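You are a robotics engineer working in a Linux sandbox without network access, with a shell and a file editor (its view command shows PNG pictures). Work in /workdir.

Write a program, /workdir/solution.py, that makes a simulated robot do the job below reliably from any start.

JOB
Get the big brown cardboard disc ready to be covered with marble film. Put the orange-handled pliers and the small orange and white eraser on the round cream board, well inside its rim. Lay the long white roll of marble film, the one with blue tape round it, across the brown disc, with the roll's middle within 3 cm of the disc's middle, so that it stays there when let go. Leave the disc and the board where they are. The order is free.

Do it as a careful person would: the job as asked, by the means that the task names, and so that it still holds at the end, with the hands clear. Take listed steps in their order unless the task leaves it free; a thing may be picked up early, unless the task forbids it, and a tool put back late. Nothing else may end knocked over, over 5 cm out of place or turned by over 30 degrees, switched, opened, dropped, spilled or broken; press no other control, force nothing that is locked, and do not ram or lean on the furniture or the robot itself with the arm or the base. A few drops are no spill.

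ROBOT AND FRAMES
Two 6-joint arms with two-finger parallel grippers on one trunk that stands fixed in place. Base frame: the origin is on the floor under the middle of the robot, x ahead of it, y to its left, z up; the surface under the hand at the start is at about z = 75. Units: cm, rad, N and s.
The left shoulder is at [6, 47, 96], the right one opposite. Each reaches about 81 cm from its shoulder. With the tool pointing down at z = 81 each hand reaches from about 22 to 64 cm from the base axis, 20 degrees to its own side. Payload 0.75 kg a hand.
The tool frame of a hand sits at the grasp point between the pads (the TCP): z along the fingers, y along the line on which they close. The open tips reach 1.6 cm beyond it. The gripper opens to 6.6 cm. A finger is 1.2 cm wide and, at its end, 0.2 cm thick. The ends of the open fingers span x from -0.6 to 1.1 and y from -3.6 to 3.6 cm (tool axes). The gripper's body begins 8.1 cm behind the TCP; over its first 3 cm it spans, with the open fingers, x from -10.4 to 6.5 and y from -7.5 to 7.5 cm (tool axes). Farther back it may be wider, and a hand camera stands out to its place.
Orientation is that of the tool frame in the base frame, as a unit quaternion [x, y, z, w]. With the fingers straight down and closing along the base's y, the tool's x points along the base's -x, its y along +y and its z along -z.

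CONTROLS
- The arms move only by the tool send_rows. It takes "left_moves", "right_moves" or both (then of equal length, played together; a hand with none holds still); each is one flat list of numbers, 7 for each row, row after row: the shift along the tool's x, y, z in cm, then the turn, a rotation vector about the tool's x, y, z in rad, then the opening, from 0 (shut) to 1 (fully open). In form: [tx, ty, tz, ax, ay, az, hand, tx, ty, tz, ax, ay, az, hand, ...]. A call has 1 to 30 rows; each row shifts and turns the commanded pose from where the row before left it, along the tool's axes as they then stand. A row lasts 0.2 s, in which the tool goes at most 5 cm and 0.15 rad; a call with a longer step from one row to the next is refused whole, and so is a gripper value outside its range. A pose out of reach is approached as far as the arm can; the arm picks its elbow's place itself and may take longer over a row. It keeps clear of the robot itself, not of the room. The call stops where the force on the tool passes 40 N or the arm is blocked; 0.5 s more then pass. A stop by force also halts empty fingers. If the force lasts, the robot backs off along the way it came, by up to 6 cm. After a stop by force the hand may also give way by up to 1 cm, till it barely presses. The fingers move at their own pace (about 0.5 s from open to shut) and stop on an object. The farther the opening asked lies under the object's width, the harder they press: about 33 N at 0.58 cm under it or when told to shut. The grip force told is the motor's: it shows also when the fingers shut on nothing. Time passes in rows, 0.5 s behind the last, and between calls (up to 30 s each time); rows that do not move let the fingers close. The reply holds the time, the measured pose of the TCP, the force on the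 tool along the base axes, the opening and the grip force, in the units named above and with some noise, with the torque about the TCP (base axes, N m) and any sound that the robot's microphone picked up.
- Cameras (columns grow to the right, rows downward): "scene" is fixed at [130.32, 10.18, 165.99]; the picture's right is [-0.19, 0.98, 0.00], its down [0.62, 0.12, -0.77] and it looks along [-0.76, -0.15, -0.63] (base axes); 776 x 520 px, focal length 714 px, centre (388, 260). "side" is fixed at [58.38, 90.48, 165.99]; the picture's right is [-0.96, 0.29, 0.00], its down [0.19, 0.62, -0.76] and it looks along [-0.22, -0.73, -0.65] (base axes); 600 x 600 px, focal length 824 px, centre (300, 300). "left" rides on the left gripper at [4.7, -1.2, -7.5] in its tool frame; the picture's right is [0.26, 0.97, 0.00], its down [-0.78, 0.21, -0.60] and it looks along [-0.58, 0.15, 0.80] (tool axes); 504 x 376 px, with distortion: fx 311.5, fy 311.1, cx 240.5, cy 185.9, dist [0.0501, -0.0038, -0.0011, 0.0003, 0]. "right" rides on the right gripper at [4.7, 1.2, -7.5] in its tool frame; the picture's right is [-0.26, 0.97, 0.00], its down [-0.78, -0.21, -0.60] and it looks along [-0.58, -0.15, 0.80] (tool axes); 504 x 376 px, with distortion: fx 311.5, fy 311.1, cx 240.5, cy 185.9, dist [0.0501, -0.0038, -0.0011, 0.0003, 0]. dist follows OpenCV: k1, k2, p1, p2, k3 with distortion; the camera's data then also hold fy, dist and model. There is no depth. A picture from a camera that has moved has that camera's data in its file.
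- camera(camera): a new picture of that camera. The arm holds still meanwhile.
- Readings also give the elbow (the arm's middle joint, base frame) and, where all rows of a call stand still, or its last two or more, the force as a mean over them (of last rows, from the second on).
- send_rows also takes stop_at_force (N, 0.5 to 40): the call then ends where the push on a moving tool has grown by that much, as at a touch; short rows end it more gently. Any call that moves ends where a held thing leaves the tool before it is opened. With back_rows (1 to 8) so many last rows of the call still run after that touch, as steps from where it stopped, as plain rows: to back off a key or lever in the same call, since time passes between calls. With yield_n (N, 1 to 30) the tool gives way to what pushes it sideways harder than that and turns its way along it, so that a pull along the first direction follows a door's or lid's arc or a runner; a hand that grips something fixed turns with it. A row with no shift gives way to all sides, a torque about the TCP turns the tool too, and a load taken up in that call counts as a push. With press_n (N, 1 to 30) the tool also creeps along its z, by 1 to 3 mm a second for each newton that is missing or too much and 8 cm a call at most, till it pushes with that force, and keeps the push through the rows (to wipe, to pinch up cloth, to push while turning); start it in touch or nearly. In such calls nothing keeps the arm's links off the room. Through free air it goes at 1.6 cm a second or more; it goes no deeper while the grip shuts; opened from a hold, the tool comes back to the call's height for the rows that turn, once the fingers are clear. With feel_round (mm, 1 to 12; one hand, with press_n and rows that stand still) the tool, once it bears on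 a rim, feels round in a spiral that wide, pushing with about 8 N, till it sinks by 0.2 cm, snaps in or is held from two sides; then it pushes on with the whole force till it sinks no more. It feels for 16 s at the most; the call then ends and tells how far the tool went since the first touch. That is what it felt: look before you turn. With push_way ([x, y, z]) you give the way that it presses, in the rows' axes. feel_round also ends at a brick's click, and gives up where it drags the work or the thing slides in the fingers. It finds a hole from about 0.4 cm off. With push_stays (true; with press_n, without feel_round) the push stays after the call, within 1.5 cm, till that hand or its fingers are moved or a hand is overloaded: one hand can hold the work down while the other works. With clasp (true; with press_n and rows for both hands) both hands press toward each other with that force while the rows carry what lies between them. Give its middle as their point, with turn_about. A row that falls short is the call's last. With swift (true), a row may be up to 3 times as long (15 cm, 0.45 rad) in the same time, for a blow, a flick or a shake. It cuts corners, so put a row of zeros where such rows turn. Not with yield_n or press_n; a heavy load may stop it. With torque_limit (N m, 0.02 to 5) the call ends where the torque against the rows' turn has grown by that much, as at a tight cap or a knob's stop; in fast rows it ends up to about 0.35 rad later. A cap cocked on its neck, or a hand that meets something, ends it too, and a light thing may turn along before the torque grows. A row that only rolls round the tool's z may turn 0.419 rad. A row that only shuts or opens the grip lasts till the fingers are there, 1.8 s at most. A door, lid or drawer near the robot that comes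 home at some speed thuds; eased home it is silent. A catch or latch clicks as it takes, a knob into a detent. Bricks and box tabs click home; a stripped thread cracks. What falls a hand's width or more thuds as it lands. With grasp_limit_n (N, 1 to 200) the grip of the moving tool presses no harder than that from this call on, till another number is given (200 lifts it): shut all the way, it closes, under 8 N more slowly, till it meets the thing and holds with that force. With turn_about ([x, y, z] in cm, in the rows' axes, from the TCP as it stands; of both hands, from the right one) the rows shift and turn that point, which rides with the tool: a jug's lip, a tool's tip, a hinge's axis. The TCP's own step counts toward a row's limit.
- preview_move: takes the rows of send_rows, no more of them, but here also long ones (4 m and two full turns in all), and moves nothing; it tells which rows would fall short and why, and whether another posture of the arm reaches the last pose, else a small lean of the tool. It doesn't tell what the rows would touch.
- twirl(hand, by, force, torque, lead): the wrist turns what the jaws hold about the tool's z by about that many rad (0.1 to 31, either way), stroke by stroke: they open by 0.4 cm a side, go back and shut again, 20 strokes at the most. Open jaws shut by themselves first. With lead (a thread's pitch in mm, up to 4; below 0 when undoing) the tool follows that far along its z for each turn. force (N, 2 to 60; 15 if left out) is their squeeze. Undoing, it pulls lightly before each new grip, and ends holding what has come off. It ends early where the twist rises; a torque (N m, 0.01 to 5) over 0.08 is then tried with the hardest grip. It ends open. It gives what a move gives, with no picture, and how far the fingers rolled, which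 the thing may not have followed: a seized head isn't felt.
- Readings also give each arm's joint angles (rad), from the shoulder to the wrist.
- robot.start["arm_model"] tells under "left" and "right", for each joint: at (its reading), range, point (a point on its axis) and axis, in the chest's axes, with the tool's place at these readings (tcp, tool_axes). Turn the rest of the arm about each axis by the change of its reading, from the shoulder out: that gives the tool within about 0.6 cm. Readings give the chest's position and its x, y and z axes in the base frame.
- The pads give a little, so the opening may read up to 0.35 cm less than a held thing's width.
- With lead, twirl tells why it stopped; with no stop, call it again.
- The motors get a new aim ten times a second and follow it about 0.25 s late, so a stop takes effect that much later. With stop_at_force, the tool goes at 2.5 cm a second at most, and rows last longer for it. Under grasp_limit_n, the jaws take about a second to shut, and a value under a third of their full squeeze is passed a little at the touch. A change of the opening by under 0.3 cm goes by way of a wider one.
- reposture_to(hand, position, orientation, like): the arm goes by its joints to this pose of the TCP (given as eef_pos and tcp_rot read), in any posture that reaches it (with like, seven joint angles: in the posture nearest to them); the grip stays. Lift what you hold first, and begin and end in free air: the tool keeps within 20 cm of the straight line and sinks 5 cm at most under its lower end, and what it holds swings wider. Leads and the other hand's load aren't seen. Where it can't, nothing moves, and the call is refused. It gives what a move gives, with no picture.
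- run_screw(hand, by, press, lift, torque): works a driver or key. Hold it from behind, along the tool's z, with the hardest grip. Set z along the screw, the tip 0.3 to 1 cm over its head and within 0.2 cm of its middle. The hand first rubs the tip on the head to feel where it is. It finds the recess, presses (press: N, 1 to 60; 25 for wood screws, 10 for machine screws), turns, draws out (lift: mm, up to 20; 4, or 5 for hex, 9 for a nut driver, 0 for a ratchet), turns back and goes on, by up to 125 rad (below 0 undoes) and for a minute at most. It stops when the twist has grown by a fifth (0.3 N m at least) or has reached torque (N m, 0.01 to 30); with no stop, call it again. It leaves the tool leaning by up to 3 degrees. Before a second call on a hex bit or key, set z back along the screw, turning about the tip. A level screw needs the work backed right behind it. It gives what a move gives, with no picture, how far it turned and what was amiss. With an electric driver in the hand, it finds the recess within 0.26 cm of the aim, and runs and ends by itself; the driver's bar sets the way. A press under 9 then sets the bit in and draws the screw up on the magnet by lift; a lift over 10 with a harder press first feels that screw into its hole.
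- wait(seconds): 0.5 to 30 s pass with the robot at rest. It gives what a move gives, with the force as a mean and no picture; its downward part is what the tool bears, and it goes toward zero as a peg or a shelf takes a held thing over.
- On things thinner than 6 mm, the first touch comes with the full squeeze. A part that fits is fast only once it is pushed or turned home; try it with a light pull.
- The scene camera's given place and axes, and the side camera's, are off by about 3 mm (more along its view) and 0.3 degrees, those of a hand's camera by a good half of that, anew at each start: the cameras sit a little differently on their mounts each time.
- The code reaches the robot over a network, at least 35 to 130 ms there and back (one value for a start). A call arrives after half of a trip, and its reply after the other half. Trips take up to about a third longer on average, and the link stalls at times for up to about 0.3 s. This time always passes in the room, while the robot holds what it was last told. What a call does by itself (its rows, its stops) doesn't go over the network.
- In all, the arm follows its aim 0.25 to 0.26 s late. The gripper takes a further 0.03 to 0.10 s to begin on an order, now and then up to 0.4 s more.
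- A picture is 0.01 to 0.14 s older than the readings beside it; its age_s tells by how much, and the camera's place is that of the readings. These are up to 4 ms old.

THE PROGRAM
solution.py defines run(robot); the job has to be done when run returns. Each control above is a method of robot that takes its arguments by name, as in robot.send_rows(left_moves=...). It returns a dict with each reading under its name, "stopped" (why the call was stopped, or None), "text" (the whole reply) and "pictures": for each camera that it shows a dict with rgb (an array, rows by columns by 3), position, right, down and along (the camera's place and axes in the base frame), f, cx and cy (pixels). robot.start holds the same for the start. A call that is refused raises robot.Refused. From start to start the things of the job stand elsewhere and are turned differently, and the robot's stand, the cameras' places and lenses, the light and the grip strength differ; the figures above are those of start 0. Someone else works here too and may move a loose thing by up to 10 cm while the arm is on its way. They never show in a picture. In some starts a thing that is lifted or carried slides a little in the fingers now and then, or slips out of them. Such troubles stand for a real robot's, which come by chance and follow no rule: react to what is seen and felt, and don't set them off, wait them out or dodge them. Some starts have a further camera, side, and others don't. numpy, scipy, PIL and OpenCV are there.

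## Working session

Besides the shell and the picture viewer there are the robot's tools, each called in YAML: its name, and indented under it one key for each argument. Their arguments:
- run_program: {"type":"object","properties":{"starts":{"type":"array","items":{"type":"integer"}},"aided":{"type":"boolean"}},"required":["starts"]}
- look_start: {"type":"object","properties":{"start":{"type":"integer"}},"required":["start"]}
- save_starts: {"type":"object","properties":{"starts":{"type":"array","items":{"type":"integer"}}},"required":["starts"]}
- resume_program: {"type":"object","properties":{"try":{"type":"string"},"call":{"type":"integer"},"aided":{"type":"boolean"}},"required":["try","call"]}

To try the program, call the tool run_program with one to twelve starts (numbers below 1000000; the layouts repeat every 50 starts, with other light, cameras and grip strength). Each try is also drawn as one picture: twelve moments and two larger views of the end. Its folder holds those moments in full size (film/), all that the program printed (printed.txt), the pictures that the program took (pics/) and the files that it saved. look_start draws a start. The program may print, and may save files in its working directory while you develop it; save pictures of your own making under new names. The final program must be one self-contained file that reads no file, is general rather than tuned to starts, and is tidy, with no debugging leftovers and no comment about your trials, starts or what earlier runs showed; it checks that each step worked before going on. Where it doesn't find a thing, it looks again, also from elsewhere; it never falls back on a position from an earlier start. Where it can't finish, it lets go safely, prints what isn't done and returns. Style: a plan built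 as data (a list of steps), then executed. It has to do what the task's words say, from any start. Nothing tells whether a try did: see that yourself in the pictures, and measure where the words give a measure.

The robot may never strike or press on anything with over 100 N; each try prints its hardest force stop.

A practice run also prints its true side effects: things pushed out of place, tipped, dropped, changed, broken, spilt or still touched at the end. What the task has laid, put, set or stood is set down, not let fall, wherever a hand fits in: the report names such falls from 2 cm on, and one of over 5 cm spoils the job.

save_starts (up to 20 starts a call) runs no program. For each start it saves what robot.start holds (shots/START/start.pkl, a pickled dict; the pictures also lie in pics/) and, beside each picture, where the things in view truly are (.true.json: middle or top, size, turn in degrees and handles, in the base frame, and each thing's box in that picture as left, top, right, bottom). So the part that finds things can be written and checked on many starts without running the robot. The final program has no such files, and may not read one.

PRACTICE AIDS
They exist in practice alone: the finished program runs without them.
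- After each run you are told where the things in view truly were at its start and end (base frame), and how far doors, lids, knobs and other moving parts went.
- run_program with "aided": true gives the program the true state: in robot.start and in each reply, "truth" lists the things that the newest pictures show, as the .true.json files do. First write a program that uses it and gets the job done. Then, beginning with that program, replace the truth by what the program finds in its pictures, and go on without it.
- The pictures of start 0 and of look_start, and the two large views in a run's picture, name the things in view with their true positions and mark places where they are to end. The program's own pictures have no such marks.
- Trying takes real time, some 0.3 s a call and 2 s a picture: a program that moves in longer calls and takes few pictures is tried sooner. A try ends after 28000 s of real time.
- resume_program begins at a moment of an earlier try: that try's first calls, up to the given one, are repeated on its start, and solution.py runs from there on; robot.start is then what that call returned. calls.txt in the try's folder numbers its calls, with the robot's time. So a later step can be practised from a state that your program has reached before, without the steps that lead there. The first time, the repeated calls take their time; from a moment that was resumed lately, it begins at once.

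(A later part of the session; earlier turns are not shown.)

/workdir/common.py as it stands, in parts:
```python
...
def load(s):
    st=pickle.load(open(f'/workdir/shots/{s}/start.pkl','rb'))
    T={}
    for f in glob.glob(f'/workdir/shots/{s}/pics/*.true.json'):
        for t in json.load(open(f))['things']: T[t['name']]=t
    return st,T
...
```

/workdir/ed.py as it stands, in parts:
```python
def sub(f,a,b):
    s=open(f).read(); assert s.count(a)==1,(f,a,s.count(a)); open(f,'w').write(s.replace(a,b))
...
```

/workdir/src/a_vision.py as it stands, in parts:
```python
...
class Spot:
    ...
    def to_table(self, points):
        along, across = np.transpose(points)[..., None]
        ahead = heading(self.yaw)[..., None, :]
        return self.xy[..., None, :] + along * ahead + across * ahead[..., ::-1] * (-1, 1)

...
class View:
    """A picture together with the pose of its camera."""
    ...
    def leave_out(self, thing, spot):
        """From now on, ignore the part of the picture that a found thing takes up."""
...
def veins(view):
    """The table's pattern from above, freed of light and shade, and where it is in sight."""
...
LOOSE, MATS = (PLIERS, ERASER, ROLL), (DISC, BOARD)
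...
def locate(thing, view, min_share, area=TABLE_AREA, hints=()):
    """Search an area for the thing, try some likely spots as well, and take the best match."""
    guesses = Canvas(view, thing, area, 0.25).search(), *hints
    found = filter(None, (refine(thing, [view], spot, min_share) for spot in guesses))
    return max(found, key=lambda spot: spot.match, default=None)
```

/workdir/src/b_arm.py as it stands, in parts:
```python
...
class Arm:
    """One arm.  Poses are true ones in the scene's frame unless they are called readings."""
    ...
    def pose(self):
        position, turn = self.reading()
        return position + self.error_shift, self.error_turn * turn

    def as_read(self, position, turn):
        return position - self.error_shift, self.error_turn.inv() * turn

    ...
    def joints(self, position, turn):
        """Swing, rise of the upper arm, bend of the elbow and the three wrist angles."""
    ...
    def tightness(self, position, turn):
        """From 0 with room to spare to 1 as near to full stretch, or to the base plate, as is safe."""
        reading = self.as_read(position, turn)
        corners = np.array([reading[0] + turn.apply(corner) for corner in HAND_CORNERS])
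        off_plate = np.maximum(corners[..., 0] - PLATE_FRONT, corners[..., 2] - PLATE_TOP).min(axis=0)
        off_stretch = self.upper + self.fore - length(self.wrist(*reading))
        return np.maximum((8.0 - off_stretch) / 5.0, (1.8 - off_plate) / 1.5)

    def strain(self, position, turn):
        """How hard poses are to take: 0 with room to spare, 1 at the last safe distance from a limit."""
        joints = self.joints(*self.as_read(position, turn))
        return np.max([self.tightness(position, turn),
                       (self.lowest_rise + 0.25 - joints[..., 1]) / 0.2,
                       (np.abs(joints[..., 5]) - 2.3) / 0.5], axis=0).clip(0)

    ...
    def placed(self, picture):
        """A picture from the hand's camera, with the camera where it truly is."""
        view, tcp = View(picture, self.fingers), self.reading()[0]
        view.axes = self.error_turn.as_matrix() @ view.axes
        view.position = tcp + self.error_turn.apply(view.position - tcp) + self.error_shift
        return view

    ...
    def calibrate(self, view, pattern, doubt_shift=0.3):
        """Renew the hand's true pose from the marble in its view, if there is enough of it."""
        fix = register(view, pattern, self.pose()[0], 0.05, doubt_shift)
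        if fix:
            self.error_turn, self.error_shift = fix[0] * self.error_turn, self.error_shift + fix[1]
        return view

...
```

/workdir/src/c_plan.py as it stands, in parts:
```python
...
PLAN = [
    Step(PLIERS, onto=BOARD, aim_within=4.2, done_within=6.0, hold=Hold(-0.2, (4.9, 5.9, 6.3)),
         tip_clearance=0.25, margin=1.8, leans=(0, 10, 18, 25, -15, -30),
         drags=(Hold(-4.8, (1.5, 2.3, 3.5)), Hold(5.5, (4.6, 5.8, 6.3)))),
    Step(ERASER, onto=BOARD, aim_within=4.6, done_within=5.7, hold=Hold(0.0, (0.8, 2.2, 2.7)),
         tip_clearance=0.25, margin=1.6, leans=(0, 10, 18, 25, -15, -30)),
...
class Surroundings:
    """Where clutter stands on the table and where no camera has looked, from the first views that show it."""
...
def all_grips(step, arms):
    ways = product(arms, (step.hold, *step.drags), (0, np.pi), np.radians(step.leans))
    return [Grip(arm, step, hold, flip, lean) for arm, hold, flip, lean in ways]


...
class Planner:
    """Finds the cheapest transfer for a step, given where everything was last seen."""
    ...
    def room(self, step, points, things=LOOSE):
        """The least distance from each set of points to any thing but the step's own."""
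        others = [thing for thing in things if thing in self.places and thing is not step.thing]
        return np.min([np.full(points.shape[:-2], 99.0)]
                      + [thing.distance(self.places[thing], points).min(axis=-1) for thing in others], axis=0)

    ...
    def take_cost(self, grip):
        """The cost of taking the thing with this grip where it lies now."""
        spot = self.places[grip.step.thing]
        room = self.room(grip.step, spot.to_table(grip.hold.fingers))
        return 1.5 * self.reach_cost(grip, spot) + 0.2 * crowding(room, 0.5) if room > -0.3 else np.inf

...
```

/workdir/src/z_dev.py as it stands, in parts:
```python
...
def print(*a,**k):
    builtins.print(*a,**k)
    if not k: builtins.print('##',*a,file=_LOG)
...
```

```bash
cd /workdir && cat t_plan.py common.py build.sh src/z_dev.py ed.py; ls; ls runs* tries* 2>/dev/null | tail -20
```

```text
import sys,time
exec(''.join(open('src/'+f).read() for f in ('a_vision.py','b_arm.py','c_plan.py')))
from common import load,save
from multiprocessing import Pool
class Rb: pass
def one(s):
    st,T=load(s); rb=Rb(); rb.start=st
    arms=[Arm(rb,'left'),Arm(rb,'right')]
    rng=np.random.default_rng(s)
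    for a in arms: a.error_turn=Rotation.from_rotvec(rng.normal(0,0.04,3))
    v=View(st['pictures']['scene']); P={}
    for group in (LOOSE,MATS):
        for t in group: P[t]=locate(t,v,0.15)
        for t in group: v.leave_out(t,P[t])
    hz=Surroundings([v],P); out='%2d '%s; t0=time.time()
    im=np.clip(v.top(TABLE_AREA,0.25,75)[0]*200,0,255).astype(np.uint8)
    im[cv2.resize(hz.hazard,im.shape[1::-1])>19]=(255,120,120)
    def draw(t,sp,c): cv2.polylines(im,[np.int32((sp.to_table(t.outline)-TABLE_AREA[::2])[:,::-1]*4)],True,c,1)
    for i,step in enumerate(PLAN):
        for k in range(4):
            pl=Planner(arms,{q:all_grips(q,arms) for q in PLAN},P,hz)
            try: tr=pl.plan(step,PLAN[i:],k)
            except StepFailed as e: out+=' FAIL'; break
            if tr is None: out+=' NONE'; break
            g=tr.grip; P[step.thing]=tr.route[-1]
            d=length(P[step.thing].xy-P[step.onto].xy)
            out+='| %s%s%s l%2.0f%s%s t%.0f h%.1f '%(step.thing.name[0],g.arm.name[0].upper(),'f' if g.flip else '',np.degrees(g.lean),' b%.0f/%.0f'%tuple(np.degrees([banking(pl.pose(g,q)[1]) for q in tr.route[::2]])) if step.max_bank else '',' a%d'%g.hold.along if g.drags else '',np.degrees(abs(wrap(tr.route[-1].yaw-tr.route[0].yaw))),tr.lift)
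            draw(step.thing,tr.route[1],(255,255,0))
            if d<=step.aim_within+.01: out+='d%.1f '%d; draw(step.thing,tr.route[2],(0,160,0)); break
            draw(step.thing,tr.route[2],(255,0,255))
    cv2.putText(im,str(s),(5,20),0,0.7,(0,255,0),2)
    return out+'%.0fs'%(time.time()-t0),im[:290,10:500]
if __name__=='__main__':
    S=list(range(int(sys.argv[1]),int(sys.argv[2]))) if len(sys.argv)==3 else [int(a) for a in sys.argv[1].split(',')]
    with Pool(2) as p: R=p.map(one,S)
    for o,_ in R: print(o)
    ims=[i for _,i in R]
    for k in range(0,len(ims)-19,20): save('plan%d'%(k//20),np.vstack([np.hstack(ims[k+i:k+i+4]) for i in range(0,20,4)]))
    if len(ims)<=6: save('plan',np.vstack(ims))
import pickle, json, glob, numpy as np, os, cv2
def load(s):
    st=pickle.load(open(f'/workdir/shots/{s}/start.pkl','rb'))
    T={}
    for f in glob.glob(f'/workdir/shots/{s}/pics/*.true.json'):
        for t in json.load(open(f))['things']: T[t['name']]=t
    return st,T
def project(c,P):
    d=np.asarray(P,float)-c['position']
    z=d@c['along']; x=d@c['right']/z; y=d@c['down']/z
    if 'dist' in c:
        k1,k2,p1,p2,k3=c['dist']; r=x*x+y*y; g=1+k1*r+k2*r*r+k3*r**3
        x,y=x*g+2*p1*x*y+p2*(r+2*x*x), y*g+p1*(r+2*y*y)+2*p2*x*y
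    return np.stack([c['cx']+c['f']*x,c['cy']+c.get('fy',c['f'])*y],-1)
def top(c,x0,x1,y0,y1,z,res):
    X,Y=np.meshgrid(np.arange(x0,x1,res),np.arange(y0,y1,res),indexing='ij')
    uv=project(c,np.stack([X,Y,X*0+z],-1)).astype(np.float32)
    return cv2.remap(c['rgb'],uv[...,0]-.5,uv[...,1]-.5,cv2.INTER_CUBIC)
def save(n,im): cv2.imwrite('/workdir/pics/'+n+'.png',im[...,::-1])
def loadpic(path):
    c=json.load(open(path.replace('.png','.json')))
    for k in ('position','right','down','along','dist'):
        if k in c: c[k]=np.array(c[k],float)
    c['rgb']=cv2.imread(path)[...,::-1].copy()
    return c
#!/bin/bash
cd /workdir; cat src/a_vision.py src/b_arm.py src/c_plan.py src/d_job.py > solution.py
[ "$1" = dev ] && cat src/z_dev.py >> solution.py
python3 -c "import ast;ast.parse(open('solution.py').read())" && wc -l solution.py


np.set_printoptions(suppress=True,precision=2,linewidth=220)
_LOG=open('log.txt','w')
def _log(*a): print(*a,file=_LOG); _LOG.flush()
import builtins
def print(*a,**k):
    builtins.print(*a,**k)
    if not k: builtins.print('##',*a,file=_LOG)
def _wrap(cls,name,after):
    f=getattr(cls,name)
    def g(self,*a,**k):
        r=f(self,*a,**k); after(self,r,*a,**k); return r
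    setattr(cls,name,g)
def _F(a): return np.array(a.reply[a.name+'_ft_force'])
def _mv(a,r,p,R,speed=1.5,touching=False):
    q,Q=a.pose(); _log('   ','T' if touching else 'm',a.name[0],'t%.1f'%a.reply['time'],p,'err',q-p,np.degrees((Q*R.inv()).as_rotvec()).round(1),'F',_F(a),'gap',a.gap())
_wrap(Arm,'move',_mv)
_wrap(Arm,'touch_down',lambda a,r,*x:_log('  touch',round(r,2)))
_wrap(Arm,'set_gap',lambda a,r,g,**k:_log('  gap',round(g,2),'->',a.gap(),a.reply[a.name+'_grasp_force'],'F',_F(a)))
_wrap(Arm,'calibrate',lambda a,r,*x,**k:_log('  look',np.degrees(a.error_turn.as_rotvec()),a.error_shift))
_wrap(Job,'recheck',lambda j,r,t,s,v:_log('  recheck',t.name,r,r.xy-s.xy,'%.1f'%np.degrees(r.yaw-s.yaw),'m%.2f'%r.match))
_wrap(Job,'survey',lambda j,r:_log('survey',' | '.join('%s %s m%.2f'%(t.name[:7],s,s.match) for t,s in j.places.items())))
def _sv(j,r):
    if not hasattr(j,'_n'): j._n=0
    j._n+=1
    if j._n in (1,3):
        h=j.surroundings.hazard; cv2.imwrite('hazard%d.png'%j._n,np.uint8(np.clip(h*12,0,255)))
        for k,v in enumerate(j.overviews): cv2.imwrite('over%d.png'%k,np.uint8(np.clip(v.top(TABLE_AREA,HAZARD_STEP,75)[0]*200,0,255))[...,::-1])
_wrap(Job,'survey',_sv)
_wrap(Job,'carry',lambda j,r,p,g,route,l:_log('  carried err',g.arm.pose()[0]-p.carried_pose(g,route[-1],l)[0],_F(g.arm),g.arm.gap()))
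_wrap(Planner,'plan',lambda p,r,*x:r and _log('plan',r.grip.arm.name,'along',r.grip.hold.along,'flip %.0f lean %.0f bank %.0f'%tuple(np.degrees([r.grip.flip,r.grip.lean,banking(p.pose(r.grip,r.route[0])[1])])),'lift',r.lift,*r.route))
_reg=register
def register(*a):
    r=_reg(*a)
    if r is None: _log('  NO FIX')
    return r

_MODEL={"left": {"at": [0.92101, 0.37315, 0.0, 1.32994, 0.0007, 1.45054, 0.92049], "range": [[-3.05433, 3.05433], [-1.81514, 1.22173], [0.0, 0.0], [0.03491, 3.10669], [-3.05433, 3.05433], [-1.8326, 2.19911], [-3.05433, 3.05433]], "point": [[6.0, 47.0, -4.8], [6.0, 47.0, 0.0], [6.0, 47.0, 0.0], [15.97, 33.88, 25.76], [27.97, 18.09, 23.12], [33.97, 10.2, 21.8], [33.88, 10.3, 11.33]], "axis": [[0.0, 0.0, -1.0], [0.7962, 0.605, 0.0], [0.0, 0.0, 0.0], [0.7962, 0.605, 0.0], [-0.5997, 0.7892, 0.1321], [0.7961, 0.6051, -0.0007], [0.0079, -0.0093, 0.9999]], "slides": [False, False, False, False, False, False, False], "tcp": [33.81, 10.38, 1.83], "tool_axes": [[-1.0, -0.0005, 0.0071], [-0.0004, 1.0, 0.0093], [-0.0071, 0.0093, -0.9999]]}, "right": {"at": [0.58538, 0.21677, 0.0, 1.38823, 0.00105, 1.54741, 0.58277], "range": [[-3.05433, 3.05433], [-1.81514, 1.22173], [0.0, 0.0], [0.03491, 3.10669], [-3.05433, 3.05433], [-1.8326, 2.19911], [-3.05433, 3.05433]], "point": [[6.0, -47.0, -4.81], [6.0, -47.0, 0.0], [6.0, -47.0, 0.0], [16.23, -40.22, 28.02], [32.89, -29.18, 27.33], [41.22, -23.65, 26.99], [41.12, -23.71, 16.51]], "axis": [[0.0, 0.0, 1.0], [-0.5525, 0.8335, 0.0], [0.0, 0.0, 0.0], [-0.5525, 0.8335, 0.0], [0.833, 0.5522, -0.0343], [-0.5525, 0.8335, 0.001], [-0.0097, -0.0053, -0.9999]], "slides": [False, False, False, False, False, False, False], "tcp": [41.03, -23.76, 7.01], "tool_axes": [[-1.0, -0.0018, 0.0089], [-0.0018, 1.0, -0.0052], [-0.0089, -0.0053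, -0.9999]]}}
_run=run
def run(robot):
    st=robot.start
    if st['time']>1:
        _log('resumed',list(st.keys()),list(st.get('pictures',{})))
        st.setdefault('arm_model',_MODEL)
        st['pictures']={c:robot.camera(camera=c)['pictures'][c] for c in ('scene','left','right')}
        for n in ('left','right'):
            if st[n+'_finger_gap']<6:
                r=robot.send_rows(**{n+'_moves':[0,0,0,0,0,0,1.0]}); st.update({k:v for k,v in r.items() if k.startswith(n)})
                st['pictures'][n]=robot.camera(camera=n)['pictures'][n]
    if int(st['left_eef_pos'][0]*100)%2: st['pictures'].pop('side',None)
    _run(robot)
def sub(f,a,b):
    s=open(f).read(); assert s.count(a)==1,(f,a,s.count(a)); open(f,'w').write(s.replace(a,b))
A,B,C,D,Z='src/a_vision.py','src/b_arm.py','src/c_plan.py','src/d_job.py','src/z_dev.py'
an1.py
an2.py
an3.py
an4.py
build.sh
common.py
ed.py
pics
reg0.py
runs
shots
solution.py
solution_v6_clean.py
src
src_old
src_v2
src_v3
src_v4
src_v5
src_v6
start0
t_44.py
t_44b.py
t_board.py
t_board2.py
t_clut.py
t_dbg.py
t_gun.py
t_haz.py
t_plan.py
t_rc.py
t_reg.py
t_roll.py
t_sh.py
t_slips.py
t_stuck.py
t_vis.py
tab.py
024_start129
024_start131
024_start132
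024_start133
024_start134
024_start135
024_start136
024_start138
024_start139
025_start40
025_start41
025_start42
025_start43
025_start44
025_start45
025_start46
025_start47
025_start48
025_start49
027_start46
```

```bash
cd /workdir && cat > t_46.py <<'E'
import sys,time
exec(''.join(open('src/'+f).read() for f in ('a_vision.py','b_arm.py','c_plan.py')))
from common import load,save
np.set_printoptions(suppress=True,precision=2,linewidth=200)
class Rb: pass
s=int(sys.argv[1])
st,T=load(s); rb=Rb(); rb.start=st
arms=[Arm(rb,'left'),Arm(rb,'right')]
v=View(st['pictures']['scene']); P={}
pat=veins(v)[0]
for a in arms:
    a.calibrate(a.placed(st['pictures'][a.name]),pat,1.5); print(a.name,np.degrees(a.error_turn.as_rotvec()),a.error_shift)
for group in (LOOSE,MATS):
    for t in group: P[t]=locate(t,v,0.15); print(t.name,P[t])
    for t in group: v.leave_out(t,P[t])
for k,t in T.items(): print(k,{a:b for a,b in t.items() if a not in('name','box')})
hz=Surroundings([v],P)
pl=Planner(arms,{q:all_grips(q,arms) for q in PLAN},P,hz)
for step in PLAN[:2]:
  for g in pl.grips[step]:
    sp=P[step.thing]; pos,turn=pl.pose(g,sp); j=g.arm.joints(*g.arm.as_read(pos,turn))
    if g.arm.name=='right' or 1:
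      if g.arm.strain(pos,turn)<2.5: print(step.thing.name,g.arm.name,g.hold.along,'flip %.0f lean %.0f'%tuple(np.degrees([g.flip,g.lean])),pos,'tight %.2f rise %.2f j6 %.2f'%(g.arm.tightness(pos,turn),(g.arm.lowest_rise+.25-j[1])/.2,(abs(j[5])-2.3)/.5),'room %.2f'%pl.room(step,sp.to_table(g.hold.fingers)),pl.take_cost(g))
E
python3 t_46.py 46
```

```text
left [ 0.18 -2.93 -2.2 ] [-0.78 -1.45  0.03]
right [-0.25 -1.13  0.58] [-0.54 -1.01  0.04]
pliers (20.8, -37.5) at 44 deg
eraser (28.2, -36.4) at 43 deg
film roll (44.0, -50.0) at 45 deg
brown disc (21.6, -37.2) at 0 deg
cream board (40.7, -13.0) at 0 deg
eraser {'centre': [28.2, -35.9, 75.9], 'size': [6.2, 2.2, 1.2], 'yaw': -135.0, 'tilt': 0, 'foot_top_z': [75.3, 76.5]}
cream board {'top': [42.7, -13.4, 75.2], 'size': [18.0, 21.0], 'yaw': 136.0}
pliers {'centre': [21.3, -35.4, 76.0], 'size': [18.3, 4.2, 1.4], 'yaw': -135.0, 'tilt': 0, 'foot_top_z': [75.3, 76.7]}
taped marble film roll {'centre': [44.6, -48.7, 77.1], 'size': [45.0, 4.2, 4.2], 'yaw': -135.0, 'tilt': 0, 'foot_top_z': [75.0, 79.2]}
brown cardboard disc {'top': [21.9, -36.1, 75.3], 'size': [19.0, 19.0], 'yaw': -135.0}
cream board disc {'centre': [41.3, -11.9, 75.1], 'size': [31.1, 30.9, 0.2], 'yaw': 136.0, 'tilt': 0, 'foot_top_z': [75.0, 75.2]}
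pliers handle {'centre': [24.5, -35.7, 76.0], 'moves': 'turns', 'axis': [0.0, 0.0, -1.0], 'pivot': [19.1, -38.9, 75.3], 'now': -0.0, 'shut_open': [0.0, 22.0]}
cardboard disc {'centre': [21.9, -36.0, 75.2], 'size': [28.5, 29.1, 0.3], 'yaw': -135.0, 'tilt': 0, 'foot_top_z': [75.0, 75.3]}
glue gun stand {'centre': [17.7, -66.1, 76.6], 'moves': 'turns', 'axis': [-0.98, 0.19, 0.0], 'pivot': [17.1, -67.7, 78.4], 'now': -0.0, 'shut_open': [0.0, 135.0]}
plain cardboard petal {'centre': [65.6, -12.6, 75.1], 'size': [7.4, 12.3, 0.3], 'yaw': -121.0, 'tilt': 0, 'foot_top_z': [75.0, 75.3]}
glue gun {'centre': [16.0, -73.2, 77.8], 'size': [14.7, 3.3, 18.6], 'yaw': 79.0, 'tilt': 57, 'foot_top_z': [66.5, 89.0]}
loaded glue stick {'centre': [15.3, -77.1, 86.8], 'size': [1.1, 1.1, 10.0], 'yaw': 79.0, 'tilt': 57, 'foot_top_z': [83.7, 90.0]}
mirror piece {'centre': [69.2, -4.3, 75.5], 'size': [1.5, 1.0, 0.1], 'yaw': -46.0, 'tilt': 0, 'foot_top_z': [75.4, 75.5]}
pliers right -0.2 flip 0 lean 0 [ 20.87 -37.45  76.9 ] tight 2.46 rise -6.61 j6 -4.16 room 1.14 inf
pliers right -0.2 flip 0 lean -15 [ 21.05 -37.28  77.  ] tight 1.81 rise -5.99 j6 -4.38 room 1.14 inf
pliers right -0.2 flip 0 lean -30 [ 21.27 -37.06  76.99] tight 1.12 rise -5.19 j6 -4.45 room 1.14 9.74453897574295
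pliers right -0.2 flip 180 lean 10 [ 20.62 -37.7   76.98] tight 2.28 rise -6.27 j6 1.41 room 1.14 inf
pliers right -0.2 flip 180 lean 18 [ 20.72 -37.6   77.01] tight 1.93 rise -5.89 j6 1.48 room 1.14 inf
pliers right -0.2 flip 180 lean 25 [ 20.8  -37.52  77.  ] tight 1.61 rise -5.51 j6 1.51 room 1.14 inf
pliers right 5.5 flip 0 lean 0 [ 24.94 -33.47  76.9 ] tight 0.43 rise -6.10 j6 -4.26 room -0.37 inf
pliers right 5.5 flip 0 lean 10 [ 24.83 -33.58  76.98] tight 1.21 rise -6.38 j6 -3.88 room -0.37 inf
pliers right 5.5 flip 0 lean 18 [ 24.73 -33.67  77.01] tight 1.96 rise -6.46 j6 -0.55 room -0.37 inf
pliers right 5.5 flip 0 lean -15 [ 25.12 -33.29  77.  ] tight -0.58 rise -5.49 j6 -4.40 room -0.37 inf
pliers right 5.5 flip 0 lean -30 [ 25.34 -33.07  76.99] tight -1.07 rise -4.71 j6 -4.46 room -0.37 inf
pliers right 5.5 flip 180 lean 0 [ 24.58 -33.82  76.9 ] tight 0.43 rise -6.14 j6 1.34 room -0.37 inf
pliers right 5.5 flip 180 lean 10 [ 24.69 -33.71  76.98] tight -0.44 rise -5.76 j6 1.45 room -0.37 inf
pliers right 5.5 flip 180 lean 18 [ 24.79 -33.61  77.01] tight -0.79 rise -5.39 j6 1.50 room -0.37 inf
pliers right 5.5 flip 180 lean 25 [ 24.87 -33.53  77.  ] tight -1.10 rise -5.03 j6 1.53 room -0.37 inf
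pliers right 5.5 flip 180 lean -15 [ 24.4 -34.   77. ] tight 2.10 rise -6.49 j6 -0.30 room -0.37 inf
eraser right 0.0 flip 0 lean 0 [ 28.38 -36.24  76.9 ] tight -0.21 rise -5.96 j6 -4.01 room -1.26 inf
eraser right 0.0 flip 0 lean 10 [ 28.26 -36.34  76.98] tight 0.51 rise -6.24 j6 -3.46 room -1.26 inf
eraser right 0.0 flip 0 lean 18 [ 28.16 -36.44  77.01] tight 1.01 rise -6.32 j6 -1.26 room -1.26 inf
eraser right 0.0 flip 0 lean 25 [ 28.07 -36.52  77.  ] tight 1.38 rise -6.25 j6 0.84 room -1.26 inf
eraser right 0.0 flip 0 lean -15 [ 28.57 -36.06  77.  ] tight -1.47 rise -5.36 j6 -4.25 room -1.26 inf
eraser right 0.0 flip 0 lean -30 [ 28.8  -35.84  76.99] tight -2.91 rise -4.59 j6 -4.34 room -1.26 inf
eraser right 0.0 flip 180 lean 0 [ 28.01 -36.57  76.9 ] tight 0.43 rise -6.00 j6 1.08 room -1.26 inf
eraser right 0.0 flip 180 lean 10 [ 28.13 -36.47  76.98] tight -0.59 rise -5.63 j6 1.27 room -1.26 inf
eraser right 0.0 flip 180 lean 18 [ 28.23 -36.37  77.01] tight -1.24 rise -5.26 j6 1.35 room -1.26 inf
eraser right 0.0 flip 180 lean 25 [ 28.32 -36.29  77.  ] tight -1.67 rise -4.91 j6 1.40 room -1.26 inf
eraser right 0.0 flip 180 lean -15 [ 27.81 -36.75  77.  ] tight 2.10 rise -6.35 j6 -0.53 room -1.26 inf
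```

View /workdir/shots/46/pics/000_scene.png

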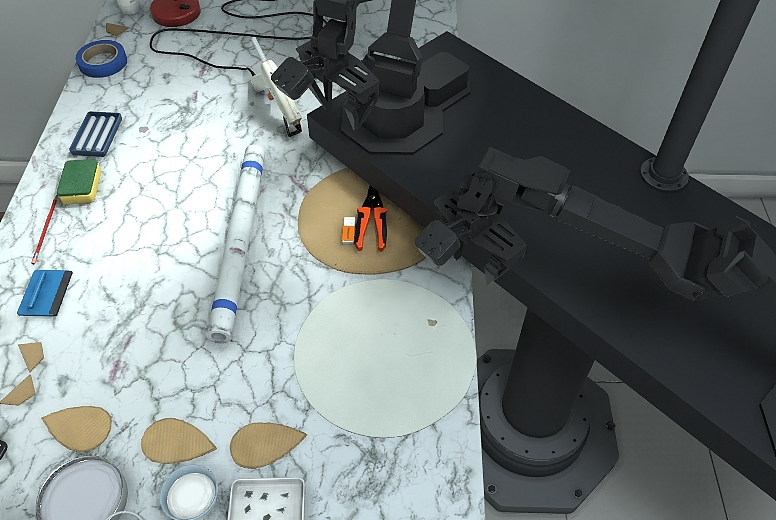

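```bash
cd /workdir && python3 - <<'E'
from ed import *
sub('t_plan.py',"""    rng=np.random.default_rng(s)
    for a in arms: a.error_turn=Rotation.from_rotvec(rng.normal(0,0.04,3))
    v=View(st['pictures']['scene']); P={}
""","""    v=View(st['pictures']['scene']); P={}
    for a in arms: a.calibrate(a.placed(st['pictures'][a.name]),veins(v)[0],1.5)
""")
E
python3 t_plan.py 46,43,22,44 && ./build.sh dev
```

```text
46 | pR l-30 t61 h3.7 d3.5 | eR l 0 t62 h2.7 d3.9 | fR l 0 b0/11 t43 h2.7 d1.2 12s
43 | pR l10 t40 h3.7 | pLf l25 t5 h2.7 d2.1 | eR l25 t20 h2.7 | eLf l10 t23 h2.7 d4.6 | fR l10 b0/0 a-8 t0 h2.7 | fR l10 b0/0 t31 h3.7 d0.0 23s
22 | pR l 0 t40 h3.7 | pLf l10 t5 h2.7 d2.8 | eR l 0 t60 h2.7 | eLf l25 t17 h3.7 d4.6 | fR l20 b0/0 t55 h2.7 d0.0 26s
44 | pR l25 t0 h3.7 | pLf l 0 t29 h2.7 d4.2 | eR l25 t33 h2.7 d3.9 | fR l29 b0/0 a-18 t30 h2.7 | fR l10 b0/0 t12 h2.7 d0.0 35s
1387 solution.py
```

View /workdir/pics/plan.png

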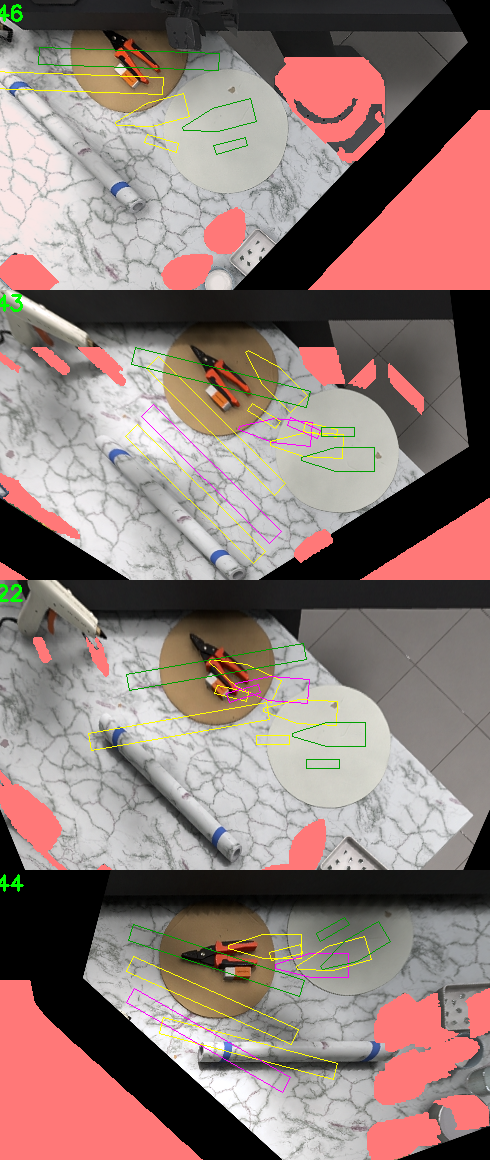

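run_program:
  starts: [46,44,96,94]

```text
start 46: the program ran to its end; ended at 211 s after 147 calls; force stops 0; side effects: none; picture: runs/028_start46/film.png
truly, at the start (base frame, cm): eraser middle [28.2, -35.9, 75.9], turned -135.0 degrees; cream board top [42.7, -13.4, 75.2], turned 136.0 degrees; pliers middle [21.3, -35.4, 76.0], turned -135.0 degrees; taped marble film roll middle [44.6, -48.7, 77.1], turned -135.0 degrees; brown cardboard disc top [21.9, -36.1, 75.3], turned -135.0 degrees; cream board disc middle [41.3, -11.9, 75.1], turned 136.0 degrees; pliers handle middle [24.5, -35.7, 76.0], turned to -0.0 degrees (shut 0.0, open 22.0); cardboard disc middle [21.9, -36.0, 75.2], turned -135.0 degrees; glue gun stand middle [17.7, -66.1, 76.6], turned to -0.0 degrees (shut 0.0, open 135.0); plain cardboard petal middle [65.6, -12.6, 75.1], turned -121.0 degrees; glue gun middle [16.0, -73.2, 77.8], turned 79.0 degrees; loaded glue stick middle [15.3, -77.1, 86.8], turned 79.0 degrees; mirror piece middle [69.2, -4.3, 75.5], turned -46.0 degrees
truly, at the end (base frame, cm): eraser middle [45.8, -12.6, 75.7], turned -105.0 degrees; cream board top [42.8, -13.4, 75.2], turned 136.0 degrees; pliers middle [37.8, -13.3, 75.9], turned -74.0 degrees; taped marble film roll middle [23.6, -36.4, 77.4], turned -92.0 degrees; brown cardboard disc top [22.5, -36.1, 75.3], turned -135.0 degrees; cardboard disc middle [22.5, -36.1, 75.2], turned -135.0 degrees; pliers handle middle [39.5, -10.7, 75.8], turned to 0.0 degrees (shut 0.0, open 22.0); cream board disc middle [41.3, -11.9, 75.1], turned 136.0 degrees
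truly, parts that move: pliers handle turns from 0 (shut) to 22 (open) degrees: -0 at the start, -0 to -0 on the way, 0 at the end; glue gun stand turns from 0 (shut) to 135 (open) degrees: -0 at the start, -0 to -0 on the way, -0 at the end; glue gun trigger turns from 0 (shut) to 16 (open) degrees: -0 at the start, -0 to -0 on the way, -0 at the end
pliers onto the cream board: right hand, from (20.8, -37.5) at 44 deg to (37.9, -15.1) at 105 deg
eraser onto the cream board: right hand, from (29.1, -36.0) at 48 deg to (45.4, -13.0) at 75 deg
film roll onto the brown disc: right hand, from (44.0, -50.0) at 45 deg to (22.8, -37.3) at 88 deg
All steps are done.

start 44: the program ran to its end; ended at 439 s after 310 calls; force stops 0; side effects: none; picture: runs/028_start44/film.png
truly, at the start (base frame, cm): eraser middle [35.3, -10.5, 75.9], turned -90.0 degrees; cream board top [24.3, 15.8, 75.2], turned 80.0 degrees; pliers middle [30.1, -15.0, 76.0], turned -90.0 degrees; taped marble film roll middle [55.0, 2.7, 77.1], turned -90.0 degrees; brown cardboard disc top [31.0, -15.0, 75.3], turned -90.0 degrees; cream board disc middle [24.7, 17.9, 75.1], turned 80.0 degrees; pliers handle middle [32.5, -12.9, 76.0], turned to -0.0 degrees (shut 0.0, open 22.0); cardboard disc middle [31.0, -15.0, 75.2], turned -90.0 degrees; plain cardboard petal middle [45.4, 32.5, 75.1], turned -76.0 degrees; mirror piece middle [42.0, 40.9, 75.5], turned -1.0 degrees; mirror piece middle [44.9, 41.2, 75.5], turned 34.0 degrees; mirror piece middle [42.3, 43.0, 75.5], turned -7.0 degrees; mirror piece middle [44.2, 44.3, 75.5], turned 46.0 degrees; plain cardboard petal middle [59.4, 32.8, 75.1], turned -98.0 degrees; mirror tray middle [44.0, 46.2, 75.9], turned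 -87.0 degrees; mirror piece middle [46.7, 46.3, 75.5], turned -4.0 degrees
truly, at the end (base frame, cm): eraser middle [23.5, 13.2, 75.7], turned -60.0 degrees; cream board top [24.3, 15.7, 75.2], turned 80.0 degrees; pliers middle [28.1, 18.6, 75.9], turned -59.0 degrees; taped marble film roll middle [31.6, -14.9, 77.4], turned -104.0 degrees; brown cardboard disc top [31.0, -14.9, 75.3], turned -90.0 degrees; cream board disc middle [24.7, 17.8, 75.1], turned 80.0 degrees; pliers handle middle [29.1, 21.6, 75.8], turned to 0.0 degrees (shut 0.0, open 22.0); cardboard disc middle [31.0, -14.9, 75.2], turned -90.0 degrees
truly, parts that move: pliers handle turns from 0 (shut) to 22 (open) degrees: -0 at the start, -0 to -0 on the way, 0 at the end; glue gun stand turns from 0 (shut) to 135 (open) degrees: -0 at the start, -0 to -0 on the way, -0 at the end; glue gun trigger turns from 0 (shut) to 16 (open) degrees: -0 at the start, -0 to -0 on the way, -0 at the end
pliers onto the cream board: right hand, from (30.3, -15.6) at 91 deg to (34.0, 8.4) at 91 deg
Looking again, because the right arm was stopped: stopped in row 9 (right hand): the held thing left the tool; the commanded pose is now the measured one.
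pliers onto the cream board: right hand, from (30.0, -15.7) at 91 deg to (32.0, 8.3) at 91 deg
Looking again, because a finger met something beside the pliers.
pliers onto the cream board: right hand, from (29.9, -15.5) at 90 deg to (32.0, 8.5) at 90 deg
pliers onto the cream board: left hand, from (31.6, 9.0) at 91 deg to (27.9, 18.8) at 120 deg
eraser onto the cream board: right hand, from (34.7, -9.6) at 90 deg to (22.8, 13.7) at 120 deg
film roll onto the brown disc: right hand, from (54.6, 2.5) at 90 deg to (50.8, -7.3) at 90 deg
film roll onto the brown disc: right hand, from (51.0, -6.9) at 90 deg to (30.7, -15.3) at 76 deg
All steps are done.

start 96: the program ran to its end; ended at 217 s after 140 calls; force stops 0; side effects: none; picture: runs/028_start96/film.png
truly, at the start (base frame, cm): eraser middle [28.2, -35.9, 75.9], turned -135.0 degrees; cream board top [42.7, -13.4, 75.2], turned 136.0 degrees; pliers middle [21.3, -35.4, 76.0], turned -135.0 degrees; taped marble film roll middle [44.6, -48.7, 77.1], turned -135.0 degrees; brown cardboard disc top [21.9, -36.1, 75.3], turned -135.0 degrees; pliers handle middle [24.5, -35.7, 76.0], turned to -0.0 degrees (shut 0.0, open 22.0); cardboard disc middle [21.9, -36.0, 75.2], turned -135.0 degrees; cream board disc middle [41.3, -11.9, 75.1], turned 136.0 degrees; glue gun stand middle [17.7, -66.1, 76.6], turned to -0.0 degrees (shut 0.0, open 135.0); glue gun middle [16.0, -73.2, 77.8], turned 79.0 degrees; loaded glue stick middle [15.3, -77.1, 86.8], turned 79.0 degrees; glue gun trigger middle [15.8, -74.6, 79.4], turned to -0.0 degrees (shut 0.0, open 16.0); plain cardboard petal middle [65.6, -12.6, 75.1], turned -121.0 degrees
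truly, at the end (base frame, cm): eraser middle [45.8, -13.1, 75.7], turned -105.0 degrees; cream board top [42.8, -13.4, 75.2], turned 137.0 degrees; pliers middle [37.4, -15.4, 75.9], turned -90.0 degrees; taped marble film roll middle [23.4, -35.9, 77.4], turned -92.0 degrees; brown cardboard disc top [22.0, -36.1, 75.3], turned -135.0 degrees; cardboard disc middle [22.0, -36.0, 75.2], turned -135.0 degrees; pliers handle middle [39.9, -13.3, 75.8], turned to 0.0 degrees (shut 0.0, open 22.0); cream board disc middle [41.3, -11.9, 75.1], turned 137.0 degrees
truly, parts that move: pliers handle turns from 0 (shut) to 22 (open) degrees: -0 at the start, -0 to -0 on the way, 0 at the end; glue gun stand turns from 0 (shut) to 135 (open) degrees: -0 at the start, -0 to -0 on the way, -0 at the end; glue gun trigger turns from 0 (shut) to 16 (open) degrees: -0 at the start, -0 to -0 on the way, -0 at the end
pliers onto the cream board: right hand, from (21.2, -36.6) at 45 deg to (38.1, -13.2) at 90 deg
eraser onto the cream board: right hand, from (28.7, -35.3) at 46 deg to (45.4, -12.3) at 75 deg
film roll onto the brown disc: right hand, from (44.3, -49.1) at 45 deg to (23.1, -36.4) at 88 deg
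All steps are done.

start 94: the program ran to its end; ended at 347 s after 254 calls; force stops 0; side effects: none; picture: runs/028_start94/film.png
truly, at the start (base frame, cm): eraser middle [35.3, -10.5, 75.9], turned -90.0 degrees; cream board top [24.2, 15.8, 75.2], turned 80.0 degrees; pliers middle [30.1, -15.0, 76.0], turned -90.0 degrees; taped marble film roll middle [55.0, 2.7, 77.1], turned -90.0 degrees; brown cardboard disc top [31.0, -15.0, 75.3], turned -90.0 degrees; cream board disc middle [24.7, 17.9, 75.1], turned 80.0 degrees; pliers handle middle [32.5, -12.9, 76.0], turned to -0.0 degrees (shut 0.0, open 22.0); cardboard disc middle [31.0, -15.0, 75.2], turned -90.0 degrees; glue gun stand middle [49.3, -39.2, 76.6], turned to -0.0 degrees (shut 0.0, open 135.0); plain cardboard petal middle [45.3, 32.5, 75.1], turned -76.0 degrees; loaded glue stick middle [55.3, -48.7, 86.8], turned 124.0 degrees; glue gun middle [53.1, -45.4, 77.8], turned 124.0 degrees; glue gun trigger middle [53.9, -46.6, 79.4], turned to -0.0 degrees (shut 0.0, open 16.0); mirror piece middle [42.0, 40.9, 75.5], turned -1.0 degrees; mirror piece middle [44.9, 41.2, 75.5], turned 34.0 degrees; mirror piece middle [47.2, 40.9, 75.5], turned 29.0 degrees
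truly, at the end (base frame, cm): eraser middle [24.2, 12.3, 75.7], turned -60.0 degrees; cream board top [24.2, 15.9, 75.2], turned 80.0 degrees; pliers middle [27.6, 18.9, 75.9], turned -61.0 degrees; taped marble film roll middle [32.4, -14.5, 77.4], turned -105.0 degrees; brown cardboard disc top [31.3, -14.8, 75.3], turned -90.0 degrees; cream board disc middle [24.6, 17.9, 75.1], turned 80.0 degrees; pliers handle middle [28.7, 21.9, 75.8], turned to 0.0 degrees (shut 0.0, open 22.0); cardboard disc middle [31.3, -14.8, 75.2], turned -90.0 degrees
truly, parts that move: pliers handle turns from 0 (shut) to 22 (open) degrees: -0 at the start, -0 to -0 on the way, 0 at the end; glue gun stand turns from 0 (shut) to 135 (open) degrees: -0 at the start, -0 to -0 on the way, -0 at the end; glue gun trigger turns from 0 (shut) to 16 (open) degrees: -0 at the start, -0 to -0 on the way, -0 at the end
pliers onto the cream board: right hand, from (30.8, -15.1) at 91 deg to (34.2, 8.9) at 91 deg
pliers onto the cream board: left hand, from (33.9, 8.9) at 90 deg to (28.2, 19.2) at 120 deg
eraser onto the cream board: right hand, from (35.1, -9.3) at 93 deg to (24.2, 13.2) at 120 deg
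film roll onto the brown disc: right hand, from (54.7, 2.9) at 90 deg to (51.0, -4.6) at 90 deg
film roll onto the brown disc: right hand, from (51.3, -4.7) at 91 deg to (31.1, -14.6) at 76 deg
All steps are done.
```

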